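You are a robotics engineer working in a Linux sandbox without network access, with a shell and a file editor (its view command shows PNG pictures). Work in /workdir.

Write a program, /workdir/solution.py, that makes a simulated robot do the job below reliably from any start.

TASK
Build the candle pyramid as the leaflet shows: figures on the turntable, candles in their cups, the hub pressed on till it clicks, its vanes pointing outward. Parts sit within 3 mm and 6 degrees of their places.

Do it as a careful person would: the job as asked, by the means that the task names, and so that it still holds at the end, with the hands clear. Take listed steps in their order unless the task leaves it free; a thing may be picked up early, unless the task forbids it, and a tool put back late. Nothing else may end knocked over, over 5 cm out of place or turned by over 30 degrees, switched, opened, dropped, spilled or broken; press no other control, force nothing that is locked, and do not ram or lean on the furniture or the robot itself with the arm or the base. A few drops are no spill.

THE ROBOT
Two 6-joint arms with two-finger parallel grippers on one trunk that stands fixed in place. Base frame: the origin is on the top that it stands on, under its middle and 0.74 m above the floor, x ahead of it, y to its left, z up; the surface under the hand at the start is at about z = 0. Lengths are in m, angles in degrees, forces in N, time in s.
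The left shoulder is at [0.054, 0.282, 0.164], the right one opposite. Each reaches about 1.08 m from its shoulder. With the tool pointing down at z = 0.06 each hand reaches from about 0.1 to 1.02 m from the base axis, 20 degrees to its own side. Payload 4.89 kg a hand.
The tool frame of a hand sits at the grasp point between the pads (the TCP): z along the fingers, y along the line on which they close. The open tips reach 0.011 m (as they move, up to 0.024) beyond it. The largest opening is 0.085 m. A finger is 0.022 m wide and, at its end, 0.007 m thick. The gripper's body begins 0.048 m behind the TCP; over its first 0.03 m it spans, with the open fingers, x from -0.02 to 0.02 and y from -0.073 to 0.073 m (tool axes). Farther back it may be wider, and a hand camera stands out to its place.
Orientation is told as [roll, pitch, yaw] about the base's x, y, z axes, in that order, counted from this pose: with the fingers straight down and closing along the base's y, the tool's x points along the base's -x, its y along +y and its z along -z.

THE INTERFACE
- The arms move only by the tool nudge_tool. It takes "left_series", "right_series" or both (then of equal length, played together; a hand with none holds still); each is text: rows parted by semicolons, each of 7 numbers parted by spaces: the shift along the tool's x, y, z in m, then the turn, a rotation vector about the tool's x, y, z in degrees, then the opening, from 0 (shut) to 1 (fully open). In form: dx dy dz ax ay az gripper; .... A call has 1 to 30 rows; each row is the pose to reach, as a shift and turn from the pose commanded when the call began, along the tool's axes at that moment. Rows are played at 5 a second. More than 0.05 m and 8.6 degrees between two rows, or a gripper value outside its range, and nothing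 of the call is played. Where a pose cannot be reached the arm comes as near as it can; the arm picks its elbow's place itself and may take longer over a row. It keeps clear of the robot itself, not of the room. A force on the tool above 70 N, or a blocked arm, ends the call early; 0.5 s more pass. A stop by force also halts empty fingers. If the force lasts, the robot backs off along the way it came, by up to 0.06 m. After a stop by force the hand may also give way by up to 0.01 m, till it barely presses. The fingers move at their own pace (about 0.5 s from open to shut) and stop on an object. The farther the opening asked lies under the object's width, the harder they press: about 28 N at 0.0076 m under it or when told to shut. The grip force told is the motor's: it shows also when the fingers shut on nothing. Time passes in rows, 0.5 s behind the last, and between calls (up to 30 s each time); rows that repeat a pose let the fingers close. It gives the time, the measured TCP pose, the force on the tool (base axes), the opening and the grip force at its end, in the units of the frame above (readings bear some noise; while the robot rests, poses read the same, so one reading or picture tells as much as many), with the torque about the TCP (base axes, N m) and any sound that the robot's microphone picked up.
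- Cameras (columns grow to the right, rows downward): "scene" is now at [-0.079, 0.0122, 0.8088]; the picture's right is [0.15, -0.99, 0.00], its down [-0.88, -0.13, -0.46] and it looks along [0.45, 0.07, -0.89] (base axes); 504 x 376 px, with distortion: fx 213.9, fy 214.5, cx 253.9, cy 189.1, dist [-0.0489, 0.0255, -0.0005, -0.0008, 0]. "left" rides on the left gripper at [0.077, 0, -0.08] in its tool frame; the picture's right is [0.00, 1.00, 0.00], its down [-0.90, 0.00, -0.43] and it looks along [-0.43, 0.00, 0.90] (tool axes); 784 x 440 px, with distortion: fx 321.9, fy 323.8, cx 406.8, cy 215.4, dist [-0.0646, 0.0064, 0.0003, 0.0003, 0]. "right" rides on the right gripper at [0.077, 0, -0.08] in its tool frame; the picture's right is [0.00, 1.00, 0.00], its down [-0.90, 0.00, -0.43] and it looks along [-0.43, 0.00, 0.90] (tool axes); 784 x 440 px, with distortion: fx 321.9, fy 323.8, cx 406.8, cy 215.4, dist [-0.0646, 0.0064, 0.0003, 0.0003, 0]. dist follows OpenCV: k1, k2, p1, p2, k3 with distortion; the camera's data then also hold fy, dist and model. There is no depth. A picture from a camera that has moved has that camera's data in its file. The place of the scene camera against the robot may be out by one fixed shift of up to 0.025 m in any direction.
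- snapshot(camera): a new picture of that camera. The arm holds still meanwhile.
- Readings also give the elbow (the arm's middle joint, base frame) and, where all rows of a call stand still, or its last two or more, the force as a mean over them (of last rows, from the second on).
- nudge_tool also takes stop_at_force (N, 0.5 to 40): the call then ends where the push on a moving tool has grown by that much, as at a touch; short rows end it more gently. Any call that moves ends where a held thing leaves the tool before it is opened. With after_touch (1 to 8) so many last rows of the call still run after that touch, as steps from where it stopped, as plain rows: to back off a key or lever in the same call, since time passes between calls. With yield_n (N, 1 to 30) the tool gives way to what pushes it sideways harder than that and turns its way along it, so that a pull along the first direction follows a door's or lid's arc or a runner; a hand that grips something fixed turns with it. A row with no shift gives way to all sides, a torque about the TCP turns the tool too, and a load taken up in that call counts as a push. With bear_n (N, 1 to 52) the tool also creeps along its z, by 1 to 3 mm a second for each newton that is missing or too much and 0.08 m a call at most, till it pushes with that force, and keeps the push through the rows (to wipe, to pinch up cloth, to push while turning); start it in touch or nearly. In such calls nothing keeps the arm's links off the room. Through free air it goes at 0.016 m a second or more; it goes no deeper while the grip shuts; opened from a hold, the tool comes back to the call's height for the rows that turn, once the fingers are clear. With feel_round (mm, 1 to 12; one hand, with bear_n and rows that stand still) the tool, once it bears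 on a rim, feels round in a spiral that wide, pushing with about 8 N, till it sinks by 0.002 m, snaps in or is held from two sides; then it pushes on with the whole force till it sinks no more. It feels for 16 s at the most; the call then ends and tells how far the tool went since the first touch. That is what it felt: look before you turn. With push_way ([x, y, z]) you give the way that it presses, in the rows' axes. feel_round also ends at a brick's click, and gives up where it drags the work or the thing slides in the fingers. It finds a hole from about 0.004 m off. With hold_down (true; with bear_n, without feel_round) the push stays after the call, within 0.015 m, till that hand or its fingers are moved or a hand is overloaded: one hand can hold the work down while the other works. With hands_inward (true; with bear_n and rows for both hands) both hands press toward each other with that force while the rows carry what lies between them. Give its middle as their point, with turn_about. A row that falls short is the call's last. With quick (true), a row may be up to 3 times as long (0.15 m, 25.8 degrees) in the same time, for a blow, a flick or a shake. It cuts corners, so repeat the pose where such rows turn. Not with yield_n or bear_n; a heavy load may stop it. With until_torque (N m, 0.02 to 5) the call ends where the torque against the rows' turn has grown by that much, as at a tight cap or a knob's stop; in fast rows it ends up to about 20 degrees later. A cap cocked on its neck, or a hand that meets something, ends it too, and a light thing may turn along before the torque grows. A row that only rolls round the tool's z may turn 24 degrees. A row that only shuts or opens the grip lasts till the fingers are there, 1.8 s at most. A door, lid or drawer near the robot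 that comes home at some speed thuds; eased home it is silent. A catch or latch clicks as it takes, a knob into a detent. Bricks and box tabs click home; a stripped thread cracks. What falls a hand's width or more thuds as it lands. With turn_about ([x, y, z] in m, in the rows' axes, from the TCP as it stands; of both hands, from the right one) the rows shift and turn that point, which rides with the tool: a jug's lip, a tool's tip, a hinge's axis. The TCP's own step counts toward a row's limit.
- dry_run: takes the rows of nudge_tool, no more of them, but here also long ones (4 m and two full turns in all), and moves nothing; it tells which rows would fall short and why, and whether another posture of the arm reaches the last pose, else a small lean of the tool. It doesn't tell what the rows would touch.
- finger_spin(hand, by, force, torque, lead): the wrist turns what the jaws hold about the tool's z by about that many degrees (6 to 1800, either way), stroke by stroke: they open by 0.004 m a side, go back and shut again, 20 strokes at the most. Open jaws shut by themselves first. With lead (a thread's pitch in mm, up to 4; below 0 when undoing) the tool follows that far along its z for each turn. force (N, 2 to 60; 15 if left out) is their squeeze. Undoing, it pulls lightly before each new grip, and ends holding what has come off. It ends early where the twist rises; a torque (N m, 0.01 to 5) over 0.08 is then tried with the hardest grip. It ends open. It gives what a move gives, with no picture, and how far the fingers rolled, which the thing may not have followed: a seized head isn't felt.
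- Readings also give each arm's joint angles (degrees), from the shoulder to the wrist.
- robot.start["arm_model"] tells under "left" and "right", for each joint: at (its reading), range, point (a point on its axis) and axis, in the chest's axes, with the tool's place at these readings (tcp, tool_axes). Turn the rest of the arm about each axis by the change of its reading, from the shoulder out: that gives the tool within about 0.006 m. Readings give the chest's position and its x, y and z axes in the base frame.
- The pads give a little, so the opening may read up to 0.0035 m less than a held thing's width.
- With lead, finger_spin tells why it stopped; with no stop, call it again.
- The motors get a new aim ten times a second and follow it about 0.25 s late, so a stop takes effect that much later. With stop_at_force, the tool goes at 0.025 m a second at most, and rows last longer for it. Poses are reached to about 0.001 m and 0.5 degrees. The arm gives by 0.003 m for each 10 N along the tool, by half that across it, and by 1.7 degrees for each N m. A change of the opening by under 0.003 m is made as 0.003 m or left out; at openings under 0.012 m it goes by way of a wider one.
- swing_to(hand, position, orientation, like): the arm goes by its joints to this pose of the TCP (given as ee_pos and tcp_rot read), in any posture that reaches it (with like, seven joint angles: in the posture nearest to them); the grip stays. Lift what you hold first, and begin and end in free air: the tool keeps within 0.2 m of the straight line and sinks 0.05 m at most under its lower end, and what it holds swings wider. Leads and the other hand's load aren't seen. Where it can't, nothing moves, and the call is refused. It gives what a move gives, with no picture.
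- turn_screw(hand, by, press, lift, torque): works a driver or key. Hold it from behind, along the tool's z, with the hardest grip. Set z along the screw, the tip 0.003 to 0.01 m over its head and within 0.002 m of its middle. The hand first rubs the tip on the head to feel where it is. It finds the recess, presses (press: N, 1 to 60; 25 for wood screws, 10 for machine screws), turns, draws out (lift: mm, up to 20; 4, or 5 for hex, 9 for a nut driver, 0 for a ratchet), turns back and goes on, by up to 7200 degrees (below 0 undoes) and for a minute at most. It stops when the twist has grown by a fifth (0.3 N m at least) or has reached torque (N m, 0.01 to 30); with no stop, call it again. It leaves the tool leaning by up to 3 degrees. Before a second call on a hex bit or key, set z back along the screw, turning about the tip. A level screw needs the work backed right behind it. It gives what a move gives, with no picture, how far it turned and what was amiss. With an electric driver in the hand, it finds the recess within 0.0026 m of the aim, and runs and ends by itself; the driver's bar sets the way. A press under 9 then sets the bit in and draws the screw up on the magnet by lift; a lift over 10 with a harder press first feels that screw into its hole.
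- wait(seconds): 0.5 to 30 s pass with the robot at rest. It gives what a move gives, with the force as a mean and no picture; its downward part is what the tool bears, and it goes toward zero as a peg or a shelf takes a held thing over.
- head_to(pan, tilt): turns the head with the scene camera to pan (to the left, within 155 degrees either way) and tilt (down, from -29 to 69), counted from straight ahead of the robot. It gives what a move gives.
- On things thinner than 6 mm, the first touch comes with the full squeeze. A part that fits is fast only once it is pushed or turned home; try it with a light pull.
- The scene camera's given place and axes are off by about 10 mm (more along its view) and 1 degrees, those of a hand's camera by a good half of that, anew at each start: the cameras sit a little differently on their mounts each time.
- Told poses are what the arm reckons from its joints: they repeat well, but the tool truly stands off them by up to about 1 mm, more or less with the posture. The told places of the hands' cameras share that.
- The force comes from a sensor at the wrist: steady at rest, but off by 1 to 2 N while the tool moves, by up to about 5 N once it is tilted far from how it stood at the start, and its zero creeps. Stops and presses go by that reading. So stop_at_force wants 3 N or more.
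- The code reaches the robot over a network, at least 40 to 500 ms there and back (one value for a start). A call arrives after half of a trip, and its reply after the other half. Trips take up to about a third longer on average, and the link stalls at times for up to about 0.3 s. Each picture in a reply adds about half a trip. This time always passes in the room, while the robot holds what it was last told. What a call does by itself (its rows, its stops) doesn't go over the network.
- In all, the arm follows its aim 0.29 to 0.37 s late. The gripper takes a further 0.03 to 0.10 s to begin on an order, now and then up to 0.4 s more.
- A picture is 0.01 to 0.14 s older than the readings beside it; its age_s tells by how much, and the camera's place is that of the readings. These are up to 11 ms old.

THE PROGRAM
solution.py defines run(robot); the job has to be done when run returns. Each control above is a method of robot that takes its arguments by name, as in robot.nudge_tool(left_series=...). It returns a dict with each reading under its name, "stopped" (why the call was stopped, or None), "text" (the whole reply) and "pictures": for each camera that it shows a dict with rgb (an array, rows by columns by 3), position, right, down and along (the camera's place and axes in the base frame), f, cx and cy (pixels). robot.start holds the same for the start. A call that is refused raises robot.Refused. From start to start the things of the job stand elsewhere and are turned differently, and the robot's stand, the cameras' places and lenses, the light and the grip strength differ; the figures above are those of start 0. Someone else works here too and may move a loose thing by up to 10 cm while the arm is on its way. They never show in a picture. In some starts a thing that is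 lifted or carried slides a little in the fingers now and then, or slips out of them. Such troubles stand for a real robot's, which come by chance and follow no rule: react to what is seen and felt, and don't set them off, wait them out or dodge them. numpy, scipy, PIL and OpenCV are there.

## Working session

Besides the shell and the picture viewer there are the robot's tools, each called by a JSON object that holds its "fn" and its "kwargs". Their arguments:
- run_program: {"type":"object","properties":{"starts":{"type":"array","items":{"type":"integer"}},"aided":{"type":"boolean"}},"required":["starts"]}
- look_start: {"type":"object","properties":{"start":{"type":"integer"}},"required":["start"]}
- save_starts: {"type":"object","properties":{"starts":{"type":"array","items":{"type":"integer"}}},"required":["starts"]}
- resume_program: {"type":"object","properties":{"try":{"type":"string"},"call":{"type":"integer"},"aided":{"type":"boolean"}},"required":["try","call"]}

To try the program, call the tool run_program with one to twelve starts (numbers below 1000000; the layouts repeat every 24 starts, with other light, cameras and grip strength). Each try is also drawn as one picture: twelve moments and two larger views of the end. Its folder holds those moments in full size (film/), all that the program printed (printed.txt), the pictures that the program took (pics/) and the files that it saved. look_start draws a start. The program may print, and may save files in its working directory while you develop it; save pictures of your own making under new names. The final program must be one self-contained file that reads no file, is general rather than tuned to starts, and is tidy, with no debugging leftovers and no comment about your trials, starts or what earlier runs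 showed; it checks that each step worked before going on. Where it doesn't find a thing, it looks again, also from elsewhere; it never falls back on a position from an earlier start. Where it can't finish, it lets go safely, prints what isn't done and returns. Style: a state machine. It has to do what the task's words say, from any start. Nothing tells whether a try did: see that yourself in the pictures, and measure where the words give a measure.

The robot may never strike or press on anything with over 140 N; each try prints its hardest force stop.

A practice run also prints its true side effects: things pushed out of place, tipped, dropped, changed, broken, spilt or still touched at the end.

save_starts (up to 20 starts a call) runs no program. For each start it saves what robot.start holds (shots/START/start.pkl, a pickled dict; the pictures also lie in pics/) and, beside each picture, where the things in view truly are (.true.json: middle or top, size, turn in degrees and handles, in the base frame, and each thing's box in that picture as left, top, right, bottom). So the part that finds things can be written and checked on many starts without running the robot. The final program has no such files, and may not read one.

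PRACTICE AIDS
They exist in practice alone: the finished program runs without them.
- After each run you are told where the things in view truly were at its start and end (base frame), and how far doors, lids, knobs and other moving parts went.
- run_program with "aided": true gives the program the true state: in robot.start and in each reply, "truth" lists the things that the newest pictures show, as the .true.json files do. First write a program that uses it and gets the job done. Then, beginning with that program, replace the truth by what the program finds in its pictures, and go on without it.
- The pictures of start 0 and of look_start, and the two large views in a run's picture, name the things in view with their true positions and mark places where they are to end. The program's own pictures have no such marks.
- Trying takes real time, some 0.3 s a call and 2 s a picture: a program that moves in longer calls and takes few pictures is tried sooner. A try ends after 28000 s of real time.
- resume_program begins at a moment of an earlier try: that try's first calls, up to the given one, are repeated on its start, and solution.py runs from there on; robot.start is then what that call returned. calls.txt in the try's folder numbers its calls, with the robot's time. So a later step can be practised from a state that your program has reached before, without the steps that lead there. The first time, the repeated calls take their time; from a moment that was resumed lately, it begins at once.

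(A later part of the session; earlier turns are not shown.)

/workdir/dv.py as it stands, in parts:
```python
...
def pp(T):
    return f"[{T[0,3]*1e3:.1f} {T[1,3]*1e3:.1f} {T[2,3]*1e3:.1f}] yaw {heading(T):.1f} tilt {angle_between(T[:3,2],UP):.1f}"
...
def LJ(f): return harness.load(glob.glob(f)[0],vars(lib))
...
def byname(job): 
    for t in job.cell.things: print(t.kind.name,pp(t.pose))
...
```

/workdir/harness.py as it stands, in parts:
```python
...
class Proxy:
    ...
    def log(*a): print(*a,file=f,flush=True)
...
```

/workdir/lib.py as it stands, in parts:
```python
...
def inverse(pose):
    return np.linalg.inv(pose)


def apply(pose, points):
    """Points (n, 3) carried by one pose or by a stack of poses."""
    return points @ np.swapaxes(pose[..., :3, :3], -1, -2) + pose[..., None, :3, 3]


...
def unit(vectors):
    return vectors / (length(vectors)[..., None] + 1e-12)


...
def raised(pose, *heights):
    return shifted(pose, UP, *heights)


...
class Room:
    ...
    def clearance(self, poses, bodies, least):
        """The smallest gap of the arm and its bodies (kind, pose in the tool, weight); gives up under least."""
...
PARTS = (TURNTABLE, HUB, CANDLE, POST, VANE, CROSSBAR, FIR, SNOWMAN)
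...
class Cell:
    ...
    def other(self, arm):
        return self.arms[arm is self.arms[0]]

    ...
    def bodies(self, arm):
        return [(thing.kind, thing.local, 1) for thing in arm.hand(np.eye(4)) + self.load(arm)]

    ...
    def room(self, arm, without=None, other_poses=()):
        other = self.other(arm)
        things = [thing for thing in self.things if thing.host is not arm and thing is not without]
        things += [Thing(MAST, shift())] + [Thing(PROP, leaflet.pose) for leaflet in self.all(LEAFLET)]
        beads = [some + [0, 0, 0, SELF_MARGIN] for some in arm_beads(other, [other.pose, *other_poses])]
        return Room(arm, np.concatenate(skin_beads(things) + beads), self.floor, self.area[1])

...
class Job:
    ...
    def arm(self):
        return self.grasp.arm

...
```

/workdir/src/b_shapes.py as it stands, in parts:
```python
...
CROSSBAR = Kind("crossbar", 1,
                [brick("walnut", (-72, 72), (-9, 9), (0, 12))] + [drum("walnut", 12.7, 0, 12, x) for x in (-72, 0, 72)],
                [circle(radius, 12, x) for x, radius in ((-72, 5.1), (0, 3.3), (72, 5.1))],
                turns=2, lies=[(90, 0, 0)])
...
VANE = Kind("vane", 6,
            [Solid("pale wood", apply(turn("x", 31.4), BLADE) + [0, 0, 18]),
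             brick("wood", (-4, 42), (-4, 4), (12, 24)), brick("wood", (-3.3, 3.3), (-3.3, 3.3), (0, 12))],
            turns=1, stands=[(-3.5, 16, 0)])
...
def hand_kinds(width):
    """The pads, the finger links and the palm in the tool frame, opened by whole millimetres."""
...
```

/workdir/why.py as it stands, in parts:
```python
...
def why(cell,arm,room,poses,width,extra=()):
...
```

```bash
cd /workdir && export OMP_NUM_THREADS=1 && cat > t.py <<'E'
from dv import *
import re
for r in (72,73,74,75,76,77,80,81,82):
    L=open(f'runs/028_start{r}/log.txt').read()
    F={int(m[0]):np.array(eval(m[1])) for m in re.findall(r'#(\d+) [lr] \d+r.*? F (\[.*?\])',L)}
    for f in sorted(glob.glob(f'runs/028_start{r}/job_*CARRY.pkl')):
        j=LJ(f); n=int(f.split('job_')[1][:4])
        if j.step.kind is not VANE: continue
        tool=j.origin@inverse(j.part.local)
        lo=[apply(tool,hand_kinds(w)[0].corners)[:,2].min()*1e3 for w in (round(j.grasp.opening*1e3),8)]
        g=j.grasp.tool
        print(r,n,'lean',round(np.degrees(np.arctan2(g[0,2],-g[2,2]))),'back' if g[0,0]>0 else '    ','low',np.round(lo,1),'z',round(j.origin[2,3]*1e3,1),'roll',round(np.degrees(np.arcsin(j.origin[2,1])),1),[np.round(F[k]-F[n],0).astype(int).tolist() for k in (n-4,n-2,n-1)])
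E
python t.py
```

```text
72 425 lean 30      low [24.9 25.1] z 17.9 roll -5.5 [[0, 0, 1], [0, 0, 1], [0, 0, 1]]
72 458 lean -23 back low [20.5 20.1] z 17.2 roll -1.7 [[1, 0, 2], [0, 0, 1], [1, 1, 2]]
72 612 lean 0 back low [23.1 23.9] z 18.1 roll -8.2 [[0, 0, 0], [0, 0, 0], [0, 1, 1]]
72 643 lean -7      low [19.3 20. ] z 17.6 roll -7.8 [[0, -1, 1], [0, -1, 2], [0, 0, 1]]
73 502 lean -7      low [22.2 21.7] z 17.5 roll -1.7 [[0, 0, 1], [0, 0, 1], [0, 0, 1]]
73 536 lean -7      low [21.3 21.3] z 17.9 roll -4.0 [[0, 0, 0], [0, 0, 0], [-1, 0, 1]]
73 566 lean 0      low [22.2 22.4] z 17.7 roll -5.4 [[0, 0, 0], [0, 0, 0], [0, 0, 0]]
73 598 lean -7      low [20.2 20.6] z 17.3 roll -6.7 [[0, 0, 0], [0, 0, 0], [0, 0, 0]]
73 628 lean -7      low [19.2 20.1] z 17.9 roll -9.2 [[-1, 0, 1], [0, -2, 2], [0, 0, 3]]
73 660 lean -7      low [21.1 21.1] z 17.5 roll -4.5 [[0, 0, 1], [0, 0, 2], [0, 0, 1]]
74 467 lean 0      low [21.4 21.4] z 16.5 roll -4.6 [[0, 0, 0], [0, 0, 0], [0, 0, 0]]
74 500 lean -7      low [20.1 20.3] z 16.8 roll -5.1 [[0, 0, 0], [0, 0, 0], [0, 0, 1]]
74 530 lean -7      low [19.6 20.1] z 17.3 roll -7.1 [[0, 0, 1], [0, -1, 1], [0, -1, 1]]
74 564 lean 0      low [21.8 21.7] z 16.7 roll -4.1 [[0, 0, 1], [0, 0, 1], [0, 0, 1]]
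74 594 lean -7      low [20.5 20.4] z 16.3 roll -3.7 [[0, 0, 1], [0, 0, 0], [0, -1, 1]]
75 447 lean -23      low [19.6 19.2] z 17.1 roll -1.6 [[0, 1, 2], [-1, -1, 3], [1, -1, 4]]
75 571 lean 0 back low [23.5 24.1] z 17.8 roll -7.3 [[0, 0, 1], [1, 1, 1], [0, 1, 1]]
75 632 lean -7 back low [22.2 22.7] z 18.0 roll -6.6 [[0, 0, 1], [0, -1, 0], [0, -1, 7]]
75 663 lean 0      low [22.  22.3] z 17.9 roll -5.6 [[0, 0, 1], [0, -1, 0], [0, 0, 0]]
75 697 lean -7      low [20.4 20.7] z 17.7 roll -5.6 [[0, 0, 0], [0, 0, 1], [0, 0, 1]]
75 728 lean -7      low [20.1 20.6] z 17.9 roll -6.7 [[0, 0, 0], [0, 0, 0], [0, 0, 0]]
76 542 lean -23      low [19.7 19.6] z 17.5 roll -3.5 [[0, 1, 4], [2, 0, 4], [0, 0, 4]]
76 574 lean -7 back low [23.1 23.6] z 18.0 roll -6.6 [[0, 1, 0], [0, 0, 0], [0, 0, 7]]
76 697 lean 0      low [21.9 22. ] z 17.4 roll -5.0 [[0, 0, 0], [0, 0, 0], [0, 0, 0]]
76 915 lean -15      low [19.1 19.6] z 17.6 roll -6.5 [[0, 0, 0], [0, 0, 2], [0, 1, 6]]
77 448 lean 0      low [22.  22.2] z 17.0 roll -3.7 [[0, 0, 0], [0, 0, 0], [0, 0, 0]]
77 478 lean 15      low [26.9 27. ] z 17.2 roll -5.2 [[0, 0, 1], [0, 0, 1], [0, 0, 1]]
77 509 lean 0      low [21.8 21.9] z 17.0 roll -4.8 [[0, 0, 1], [0, 0, 1], [0, 0, 2]]
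77 540 lean -7      low [21.1 21.3] z 17.7 roll -5.2 [[0, 1, 0], [0, 0, 0], [0, 1, 0]]
77 570 lean -7      low [21.5 21.5] z 17.4 roll -3.9 [[0, 0, 1], [0, 0, 0], [0, 1, 1]]
77 603 lean -7      low [21.8 21.7] z 17.5 roll -3.3 [[1, 0, 1], [1, 0, 1], [1, 0, 2]]
80 431 lean -15      low [19.9 19.8] z 16.9 roll -3.2 [[1, 0, 1], [0, 0, 0], [0, 0, 0]]
80 473 lean 0      low [21.3 21.6] z 17.0 roll -6.0 [[1, 0, 1], [1, 0, 0], [1, 0, 0]]
80 503 lean -7      low [20.  20.4] z 17.0 roll -5.9 [[1, 1, 1], [0, 0, 0], [0, 0, 0]]
80 533 lean 0      low [21.6 21.9] z 17.3 roll -5.8 [[0, 0, 1], [0, 0, 1], [0, 0, 2]]
80 564 lean -7      low [20.2 20.6] z 17.6 roll -6.4 [[1, 0, 0], [0, 0, 0], [0, 0, 0]]
80 595 lean -7      low [20.3 20.6] z 17.3 roll -5.7 [[0, -1, 1], [0, 0, 1], [0, 0, 1]]
81 602 lean 15      low [27.1 27.1] z 16.7 roll -4.2 [[0, 0, 0], [0, 0, 0], [0, 0, 0]]
81 634 lean -7      low [20.3 20.4] z 16.9 roll -4.4 [[0, 0, 0], [0, 1, 1], [0, -1, 1]]
81 797 lean -15      low [19.1 19.4] z 16.9 roll -5.4 [[1, 0, 1], [2, -1, 4], [1, 0, 3]]
82 722 lean -7      low [20.7 20.9] z 17.2 roll -4.8 [[0, 0, 0], [0, 0, 1], [0, 0, 0]]
82 752 lean 0      low [21.2 21.4] z 16.8 roll -5.8 [[0, 0, 0], [0, 0, 1], [0, 0, 0]]
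82 782 lean -7      low [19.9 20.5] z 17.7 roll -6.9 [[0, 0, 0], [0, 1, 0], [0, 0, 0]]
82 812 lean 0      low [20.9 21.3] z 17.2 roll -6.7 [[0, 0, 1], [0, 0, 1], [0, -1, 1]]
82 843 lean -15      low [19.5 19.7] z 17.5 roll -5.2 [[0, 0, 0], [0, -1, 4], [0, 1, 0]]
```

```bash
cd /workdir && export OMP_NUM_THREADS=1 && cat > t.py <<'E'
from why import *
j=LJ('runs/028_start81/job_0061_CARRY.pkl'); c=j.cell; arm=j.arm; room=c.room(arm); B=c.bodies(arm)
print(c.area,room.corner,pp(c.other(arm).aim))
for h in (0,.02,.05,.08,.11,.14,.18,.26):
    p=raised(arm.aim,h)[0]; print(h,round(room.clearance([p],B,-1)*1e3,1),why(c,arm,room,[p],.006,B[3:]))
byname(j)
# stable poses
def stable(kind):
    ms=[(ConvexHull(s.corners).volume*(10 if s.colour=='steel' else 1),s) for s in kind.solids]
    def cen(s):
        o=s.corners.mean(0); v=np.abs(np.linalg.det(s.faces-o)); return ((s.faces.sum(1)+o)/4*v[:,None]).sum(0)/v.sum()
    com=sum(m*cen(s) for m,s in ms)/sum(m for m,_ in ms); C=kind.corners-com
    rng=np.random.default_rng(0); U=unit(rng.normal(size=(600,3))); H=lambda U:-(U@C.T).min(1)
    for it in range(4000):
        V=unit(U+rng.normal(size=U.shape)*(0.02 if it<3000 else .003)); b=H(V)<H(U); U[b]=V[b]
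    key=(lambda u:(round(np.degrees(np.arctan2(u[1],u[2]))),round(np.degrees(-np.arcsin(u[0]))))) if kind in(VANE,CROSSBAR) else lambda u:round(np.degrees(np.arccos(u[2])))
    print(kind.name,np.round(com*1e3,1),collections.Counter((key(u),round(h*1e3)) for u,h in zip(U,H(U))).most_common(7))
for k in PARTS: stable(k)
E
python t.py
```

```text
[[-0.08  -0.66 ]
 [ 0.73   0.525]] [0.73  0.525] [450.0 -350.0 580.0] yaw 180.0 tilt 180.0
0 0.0 (np.float64(0.0), 'load0/post')
0.02 0.0 (np.float64(0.0), 'load0/post')
0.05 0.0 (np.float64(0.0), 'load0/post')
0.08 0.0 (np.float64(0.0), 'load0/post')
0.11 0.0 (np.float64(0.0), 'load0/post')
0.14 0.0 (np.float64(0.0), 'load0/post')
0.18 30.0 (0.03, 'load')
0.26 30.0 (0.03, 'load')
base [315.2 -73.8 -0.2] yaw 82.3 tilt 0.0
turntable [271.7 402.7 29.6] yaw -66.3 tilt 0.9
leaflet [515.3 33.3 1.3] yaw -0.1 tilt 0.3
hub [210.4 -425.7 -0.1] yaw 43.2 tilt 0.2
candle [397.8 115.6 7.1] yaw -0.8 tilt 0.9
candle [398.4 206.8 7.5] yaw 6.4 tilt 0.6
candle [398.2 161.7 7.2] yaw 2.8 tilt 0.9
candle [398.6 252.6 7.4] yaw -20.7 tilt 0.6
post [399.4 344.8 7.7] yaw -5.8 tilt 0.3
post [272.3 402.9 7.7] yaw -13.3 tilt 0.3
vane [239.9 -286.4 16.9] yaw -0.4 tilt 16.2
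vane [239.9 -224.0 16.8] yaw -0.6 tilt 15.9
vane [460.5 -240.6 17.2] yaw -17.3 tilt 16.6
vane [442.5 -299.9 17.0] yaw -17.4 tilt 16.4
vane [424.2 -359.1 17.4] yaw -17.4 tilt 16.8
vane [239.9 -347.3 17.5] yaw -1.0 tilt 16.0
crossbar [343.8 -531.0 -0.1] yaw 30.9 tilt 0.7
fir [129.2 228.0 0.2] yaw 3.6 tilt 0.1
snowman [458.0 170.6 -0.3] yaw 4.7 tilt 1.2
long rack [397.8 115.6 0.0] yaw 89.5 tilt 0.0
long rack [398.4 206.8 0.0] yaw -90.2 tilt 0.0
long rack [398.2 161.7 0.0] yaw 89.8 tilt 0.0
long rack [398.6 252.6 0.0] yaw -90.3 tilt 0.0
long rack [399.4 344.8 0.0] yaw -90.5 tilt 0.0
long rack [272.3 402.9 0.0] yaw -24.6 tilt 0.0
vane rack [239.9 -286.4 0.0] yaw -90.0 tilt 0.0
vane rack [239.9 -224.0 0.0] yaw -90.0 tilt 0.0
vane rack [460.5 -240.6 0.0] yaw -106.9 tilt 0.0
vane rack [442.5 -299.9 0.0] yaw -107.1 tilt 0.0
vane rack [424.2 -359.1 0.0] yaw 72.9 tilt 0.0
vane rack [239.9 -347.3 0.0] yaw 90.0 tilt 0.0
block [260.6 124.6 -0.2] yaw 0.0 tilt 0.6
turntable [-0.  -0.  62.8] [((106, 40), 489), ((23, 58), 111)]
hub [ 0.   0.  15.4] [((0, 15), 217), ((180, 9), 210), ((90, 25), 173)]
candle [ 0.  -0.  34.7] [((90, 7), 595), ((0, 35), 3), ((180, 37), 2)]
post [ 0.  -0.  86.5] [((90, 8), 600)]
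vane [40.8  0.  17.3] [(((131, 0), 7), 210), (((166, 0), 7), 134), (((-86, -7), 10), 97), (((-36, 8), 10), 91), (((-32, 9), 10), 28), (((-31, 9), 10), 24), (((-63, 0), 11), 3)]
crossbar [ 0. -0.  6.] [(((0, 0), 6), 214), (((180, 0), 6), 117), (((-180, 0), 6), 104), (((90, 0), 13), 94), (((-90, 0), 13), 71)]
fir [-0.  -0.  21.8] [((102, 13), 530), ((101, 13), 49), ((0, 22), 21)]
snowman [-0.   0.  17.7] [((97, 11), 560), ((0, 18), 28), ((180, 27), 12)]
```

```bash
cd /workdir && ls && wc -l src/* && cat src/a_geometry.py src/b_shapes.py
```

```text
__pycache__
build.sh
cal0.npy
cal0.py
conv.py
dev.sh
devlib.py
dv.py
exp1.txt
gs.py
harness.py
inv.py
kin.py
lg.sh
lib.py
mont.py
pics
plan_test.py
pm.py
pt.sh
runs
shapefit.py
shots
sl.py
slide_test.py
solution.py
src
st.sh
start0
sub.py
t.py
t2.py
t3.py
t4.py
t5.py
t6.py
t7.py
t8.py
t9.py
tips.py
top.py
v
vis0.py
why.py
  133 src/a_geometry.py
  210 src/b_shapes.py
  444 src/c_vision.py
   89 src/d_kinematics.py
   93 src/e_arm.py
  126 src/f_room.py
  232 src/g_cell.py
  104 src/h_steps.py
  286 src/j_job.py
 1717 total
"""Builds the candle pyramid in the order of its leaflet.

The hand cameras are calibrated on the base's sockets. Parts are found by fitting
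their outlines to the pictures. One hand carries a part while the other watches it
from the side; the part is lined up in both views, lowered by touch and checked.
Lengths are in metres unless a table says millimetres; poses are 4 x 4 matrices.
"""
import bisect
import collections
import copy
import enum
import functools
import itertools

import cv2
import numpy as np
from scipy.spatial import ConvexHull
from scipy.spatial.transform import Rotation

MM = 0.001
UP = np.array([0.0, 0.0, 1.0])


# ---------------------------------------------------------------- poses

def shift(x=0.0, y=0.0, z=0.0):
    pose = np.eye(4)
    pose[:3, 3] = x, y, z
    return pose


def turn(axis, degrees):
    pose = np.eye(4)
    i, j = {"x": (1, 2), "y": (2, 0), "z": (0, 1)}[axis]
    c, s = np.cos(np.radians(degrees)), np.sin(np.radians(degrees))
    pose[i, i], pose[i, j], pose[j, i], pose[j, j] = c, -s, s, c
    return pose


def inverse(pose):
    return np.linalg.inv(pose)


def apply(pose, points):
    """Points (n, 3) carried by one pose or by a stack of poses."""
    return points @ np.swapaxes(pose[..., :3, :3], -1, -2) + pose[..., None, :3, 3]


def point(pose, local):
    return pose[:3, :3] @ local + pose[:3, 3]


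def length(vectors):
    return np.sqrt(np.einsum("...i,...i", vectors, vectors))


def unit(vectors):
    return vectors / (length(vectors)[..., None] + 1e-12)


def motion(step, pivot):
    """The motion(s) that turn about a pivot by step[3:] (radians) and shift by step[:3]."""
    step = np.asarray(step, float)
    rotation = Rotation.from_rotvec(step[..., 3:]).as_matrix()
    result = np.zeros(step.shape[:-1] + (4, 4))
    result[..., :3, :3] = rotation
    result[..., :3, 3] = step[..., :3] + pivot - rotation @ pivot
    result[..., 3, 3] = 1.0
    return result


def difference(start, end, local=np.zeros(3)):
    """The step that takes a point of one pose, and its axes, to the other pose."""
    rotation = Rotation.from_matrix(end[:3, :3] @ start[:3, :3].T).as_rotvec()
    return np.r_[point(end, local) - point(start, local), rotation]


def line(start, end, shares):
    """Poses at these shares of the straight way between two poses."""
    return motion(np.outer(shares, difference(start, end)), start[:3, 3]) @ start


def angle_between(a, b):
    return np.degrees(np.arccos(np.clip(np.sum(unit(a) * unit(b), -1), -1.0, 1.0)))


def heading(pose):
    return np.degrees(np.arctan2(pose[1, 0], pose[0, 0]))


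def aligned(pose, goal):
    """The goal's place and z axis, reached from a pose by the least turn."""
    axis = unit(np.cross(pose[:3, 2], goal[:3, 2]))
    swing = axis * np.radians(angle_between(pose[:3, 2], goal[:3, 2]))
    return motion(np.r_[goal[:3, 3] - pose[:3, 3], swing], pose[:3, 3]) @ pose


def spread(reach, step):
    count = int(round(reach / step))
    return np.arange(-count, count + 1) * step


TOOL_DOWN = np.diag([-1.0, 1.0, -1.0, 1.0])
CAMERA_IN_TOOL = shift(0.077, 0.0, -0.08) @ turn("y", -25.5) @ turn("z", 90)


def tool_pose(place, yaw=0.0, pitch=0.0):
    return shift(*place) @ turn("z", yaw) @ turn("y", pitch) @ TOOL_DOWN


def viewing_pose(target, distance, yaw, pitch):
    """The tool pose whose camera has the target in its middle."""
    pose = tool_pose(target, yaw, pitch)
    pose[:3, 3] -= pose[:3, :3] @ point(CAMERA_IN_TOOL, UP * distance)
    return pose


def shifted(pose, way, *distances):
    return [shift(*way * distance) @ pose for distance in distances]


def backed_off(pose, *distances):
    return shifted(pose, -pose[:3, 2], *distances)


def raised(pose, *heights):
    return shifted(pose, UP, *heights)


def spins(count):
    return [turn("z", 360 * k / count) for k in range(count)]



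# ---------------------------------------------------------------- shapes of the parts

def thinned(points, spacing):
    """The first of the points in each cell of a grid."""
    cells = np.floor(points[:, :3] / spacing) @ [1.0, 1e4, 1e8]
    return points[np.unique(cells, return_index=True)[1]]


class Solid:
    """A convex piece of one colour, given by its corners in millimetres."""

    def __init__(self, colour, corners):
        hull = ConvexHull(np.array(corners, float) * MM)
        self.colour = colour
        self.corners = hull.points[hull.vertices]
        self.planes = np.unique(hull.equations.round(6), axis=0)
        self.low, self.high = self.corners.min(0), self.corners.max(0)
        self.middle = (self.low + self.high) / 2
        self.area, self.faces = hull.area, hull.points[hull.simplices]

    def skin(self):
        """Points all over the surface."""
        spacing = np.clip(np.sqrt(self.area) / 14, 0.005, 0.018)
        count = int(length(self.high - self.low) / spacing) + 2
        shares = np.array([(i, j, count - i - j) for i in range(count + 1) for j in range(count + 1 - i)]) / count
        return thinned(np.r_[self.corners, (shares @ self.faces).reshape(-1, 3)], spacing)

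    def distance(self, points):
        result = length(np.maximum(np.abs(points - self.middle) - (self.high - self.low) / 2, 0.0))
        if len(self.planes) > 6:
            near = result < 0.03
            result[near] = np.maximum(result[near], (points[near] @ self.planes[:, :3].T + self.planes[:, 3]).max(1))
        return result

    def crossing(self, origins, rays):
        """How far along each ray it enters the solid; infinite where it misses."""
        depth = origins @ self.planes[:, :3].T + self.planes[:, 3] + 0.15 * MM
        rate = rays @ self.planes[:, :3].T + 1e-12
        enter = np.where(rate < 0, -depth / rate, 0.0).max(1)
        leave = np.where(rate > 0, -depth / rate, np.inf).min(1)
        return np.where((0 < enter) & (enter < leave), enter, np.inf)


def circle(radius, z, x=0.0, y=0.0):
    count = int(np.clip(2 * radius, 16, 64))
    angles = np.arange(count) * 2 * np.pi / count
    radius *= 1 + (np.pi / count) ** 2 / 4
    return np.c_[x + radius * np.cos(angles), y + radius * np.sin(angles), np.full(count, z)]


def lathe(colour, profile, x=0.0, y=0.0):
    """A turned solid from (height, radius) pairs."""
    return Solid(colour, np.concatenate([circle(radius, z, x, y) for z, radius in profile]))


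def drum(colour, radius, low, high, x=0.0, y=0.0):
    return lathe(colour, [(low, radius), (high, radius)], x, y)


def ball(colour, radius, centre, low, high):
    angles = np.linspace(*np.arcsin((np.array([low, high]) - centre) / radius), 8)
    return lathe(colour, zip(centre + radius * np.sin(angles), radius * np.cos(angles)))


def brick(colour, *ranges):
    return Solid(colour, list(itertools.product(*ranges)))


class Kind:
    """What a thing looks like. Its first solid is the one that is looked for first.

    rims are edges on its flat faces, anticlockwise as seen from outside. turns tells in how many
    ways it looks the same about its z axis (0: round). stands are the ways in which it is laid
    out and lies those in which it may come to rest after a fall: (roll, pitch, millimetres up).
    """

    def __init__(self, name, count, solids, rims=(), turns=0, stands=((0, 0, 0),), lies=(), convincing=0.58):
        self.name, self.count, self.solids, self.turns, self.convincing = name, count, solids, turns, convincing
        self.rims = [np.array(rim) * MM for rim in rims]
        self.corners = np.concatenate([solid.corners for solid in solids])
        self.middle = (self.corners.min(0) + self.corners.max(0)) / 2
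        self.radius = length(self.corners - self.middle).max()
        self.stands, self.lies = ([self._resting(*way) for way in ways] for ways in (stands, lies))

    def skin(self):
        return np.concatenate([solid.skin() for solid in self.solids])

    def _resting(self, roll, pitch, height):
        pose = turn("y", pitch) @ turn("x", roll)
        return shift(z=height * MM - apply(pose, self.corners)[:, 2].min()) @ pose


CUPS = [(x, y) for x in (55.15, -55.15) for y in (55.15, -55.15)]
SOCKETS = [(72.0, 0.0), (-72.0, 0.0)]
PEGS = [(0.0, -33.0), (0.0, 33.0)]
VANE_HOLE = np.array([[3.6, 3.6, 0], [-3.6, 3.6, 0], [-3.6, -3.6, 0], [3.6, -3.6, 0]]) + [17.5, 0, 24]
BLADE = np.array([[x, side * y, z] for x, y in ((32, 7.6), (91, 19.3), (98, 16.1), (101.7, 9.9))
                  for side in (-1, 1) for z in (-1, 1)])

BASE = Kind("base", 1,
            [lathe("walnut", [(0, 96), (12, 96), (16, 92)]), drum("brass", 10.1, 16, 34)]
            + [drum("brass", 10.6, 16, 29, *at) for at in CUPS]
            + [drum("wood", 11.1, 16, 32, *at) for at in SOCKETS],
            [circle(radius, 34) for radius in (10.1, 2.8)]
            + [circle(radius, 29, *at) for at in CUPS for radius in (10.6, 6.9)]
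            + [circle(radius, 32, *at) for at in SOCKETS for radius in (11.1, 4.8)], turns=2)
TURNTABLE = Kind("turntable", 1,
                 [drum("white", 51.7, 21.5, 27.5), lathe("wood", [(27.5, 6.9), (111, 6.9), (117, 3)]),
                  lathe("steel", [(0, 2), (2, 3), (21.5, 3)]), lathe("steel", [(117, 3), (195, 3), (200, 1.2)])]
                 + [lathe("wood", [(27.5, 2.4), (36.5, 2.4), (38, 1.4)], *at) for at in PEGS],
                 turns=2, stands=[(0, 0, 8), (0, 0, 0), (0, 23.4, 0)], lies=[(0, 106.5, 0)])
SNOWMAN = Kind("snowman", 1,
               [lathe("black", [(35.5, 5.9), (45, 6.45)]), drum("black", 9.4, 34, 35.5), drum("red", 8.75, 18.6, 22),
                ball("snow", 12.5, 9.1, 0, 21), ball("snow", 9.05, 27, 22, 34.5)], lies=[(0, 98, 0)], convincing=0.5)
FIR = Kind("fir", 1,
           [lathe("green", [(13, 14.3), (15.1, 14.3), (27, 6.7)]), lathe("green", [(27, 11.4), (29, 11.4), (40, 4.9)]),
            lathe("green", [(40, 8.4), (42, 8.4), (56, 0.8)]), drum("wood", 8.9, 0, 13)],
           lies=[(0, 102, 0), (0, 70, 0)])
POST = Kind("post", 2,
            [lathe("wood", [(42, 7), (85, 8), (128, 7)]), drum("wood", 7.9, 16, 30), drum("wood", 7.9, 141, 158),
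             lathe("wood", [(30, 7), (36, 8.1), (42, 7)]), lathe("wood", [(128, 7), (134.5, 8.1), (141, 7)]),
             lathe("wood", [(0.3, 4), (1.8, 4.8), (16, 4.8)]), lathe("wood", [(158, 5), (168.2, 5), (170.3, 3.7)])],
            stands=[(0, 0, 8)], lies=[(0, 90, 0)])
CROSSBAR = Kind("crossbar", 1,
                [brick("walnut", (-72, 72), (-9, 9), (0, 12))] + [drum("walnut", 12.7, 0, 12, x) for x in (-72, 0, 72)],
                [circle(radius, 12, x) for x, radius in ((-72, 5.1), (0, 3.3), (72, 5.1))],
                turns=2, lies=[(90, 0, 0)])
CANDLE = Kind("candle", 4, [lathe("red", [(0, 5.3), (2.5, 6.8), (66, 6.8), (72, 2)])],
              stands=[(0, 0, 8)], lies=[(0, 90, 0)])
HUB = Kind("hub", 1, [drum("red", 25.5, 8, 24), drum("red", 8, 0, 8)],
           [apply(turn("z", 60 * k), VANE_HOLE) for k in range(6)], turns=6, lies=[(0, 90, 0), (0, 180, 0)])
VANE = Kind("vane", 6,
            [Solid("pale wood", apply(turn("x", 31.4), BLADE) + [0, 0, 18]),
             brick("wood", (-4, 42), (-4, 4), (12, 24)), brick("wood", (-3.3, 3.3), (-3.3, 3.3), (0, 12))],
            turns=1, stands=[(-3.5, 16, 0)])
BLOCK = Kind("block", 1, [brick("wood", (-40, 40), (-40, 40), (0, 26))], turns=4, convincing=0.5)
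LONG_RACK = Kind("long rack", 6, [brick("wood", (-23.5, 23.5), (-28, 28), (0, 24))], turns=2)
VANE_RACK = Kind("vane rack", 6, [brick("wood", (-31.5, 31.5), (-30, 30), (0, 20))], turns=2)
LEAFLET = Kind("leaflet", 1, [Solid("white", [(x, y, z) for x, z in ((0, 0), (4, 0), (150, 262), (147, 264))
                                              for y in (-211, 211)])], turns=1, convincing=0.3)
PROP = Kind("leaflet's prop", 1, [Solid("white", [(x, y, z) for x, z in ((0, 0), (195, 0), (115, 200))
                                                  for y in (-211, 211)])])
MAST = Kind("mast", 1,
            [drum("black", 56, 0, 42), brick("black", (-38, 38), (-38, 38), (42, 89)),
             brick("black", (-130, 72), (-27, 27), (89, 108)), drum("black", 105, 720, 880, -125),
             Solid("black", np.r_[circle(24, 108, -3), circle(35, 730, -150)])])
PALM = Kind("palm", 2, [brick("black", (back, front), (-y, y), (low, high)) for back, front, y, low, high in (
    (-20, 20, 70, -80, -48), (-34, 34, 44, -100, -78), (-55, -30, 18, -125, -82),
    (62, 102, 20, -120, -78), (30, 80, 20, -130, -96))] + [drum("black", 41, -260, -100)])


def finger_tip(width):
    """How far the finger tips stand beyond the grasp point at an opening, both in millimetres."""
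    return np.sqrt(57.15 ** 2 - (width / 2 - 5) ** 2) - 33


@functools.lru_cache(None)
def hand_kinds(width):
    """The pads, the finger links and the palm in the tool frame, opened by whole millimetres."""
    half, tip = width / 2, finger_tip(width)
    pads = [(11, half, half + 7.5, tip - 5, tip), (11, half, half + 14, tip - 37, tip - 5)]
    links = [(17, half + 1, half + 32, tip - 54, tip - 37), (19.5, min(half + 3, 12), min(half + 52, 73), -80, tip - 54)]
    return [Kind("fingers", 2, [brick("black", (-x, x), (side * near, side * far), (low, high))
                                for x, near, far, low, high in bricks for side in (-1, 1)])
            for bricks in (pads, links)] + [PALM]


def nearest_alike(kind, pose, near):
    """Of the poses in which a thing looks as it does at one, the nearest to another."""
    if not kind.turns:
        return aligned(near, pose)
    return max((pose @ spin for spin in spins(kind.turns)), key=lambda each: each[:3, 0] @ near[:3, 0])


class Thing:
    """Something of a known kind at a pose. It moves with its host: the part or the arm that carries it.

    Once it is built in, rest is how it sits on its host when nothing pushes it.
    """

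    def __init__(self, kind, pose):
        self.kind, self.local = kind, pose
        self.host = self.rest = None

    @property
    def pose(self):
        return self.host.pose @ self.local if self.host else self.local

    @pose.setter
    def pose(self, pose):
        self.local = inverse(self.host.pose) @ pose if self.host else pose

    def attach(self, host):
        self.host, self.pose = host, self.pose

    def rides_on(self, other):
        return self is other or isinstance(self.host, Thing) and self.host.rides_on(other)

    @property
    def middle(self):
        return point(self.pose, self.kind.middle)

    @property
    def frame(self):
        """The axes in which its doubt is told."""
        return shift(*self.pose[:3, 3]) @ turn("z", heading(self.pose))
```

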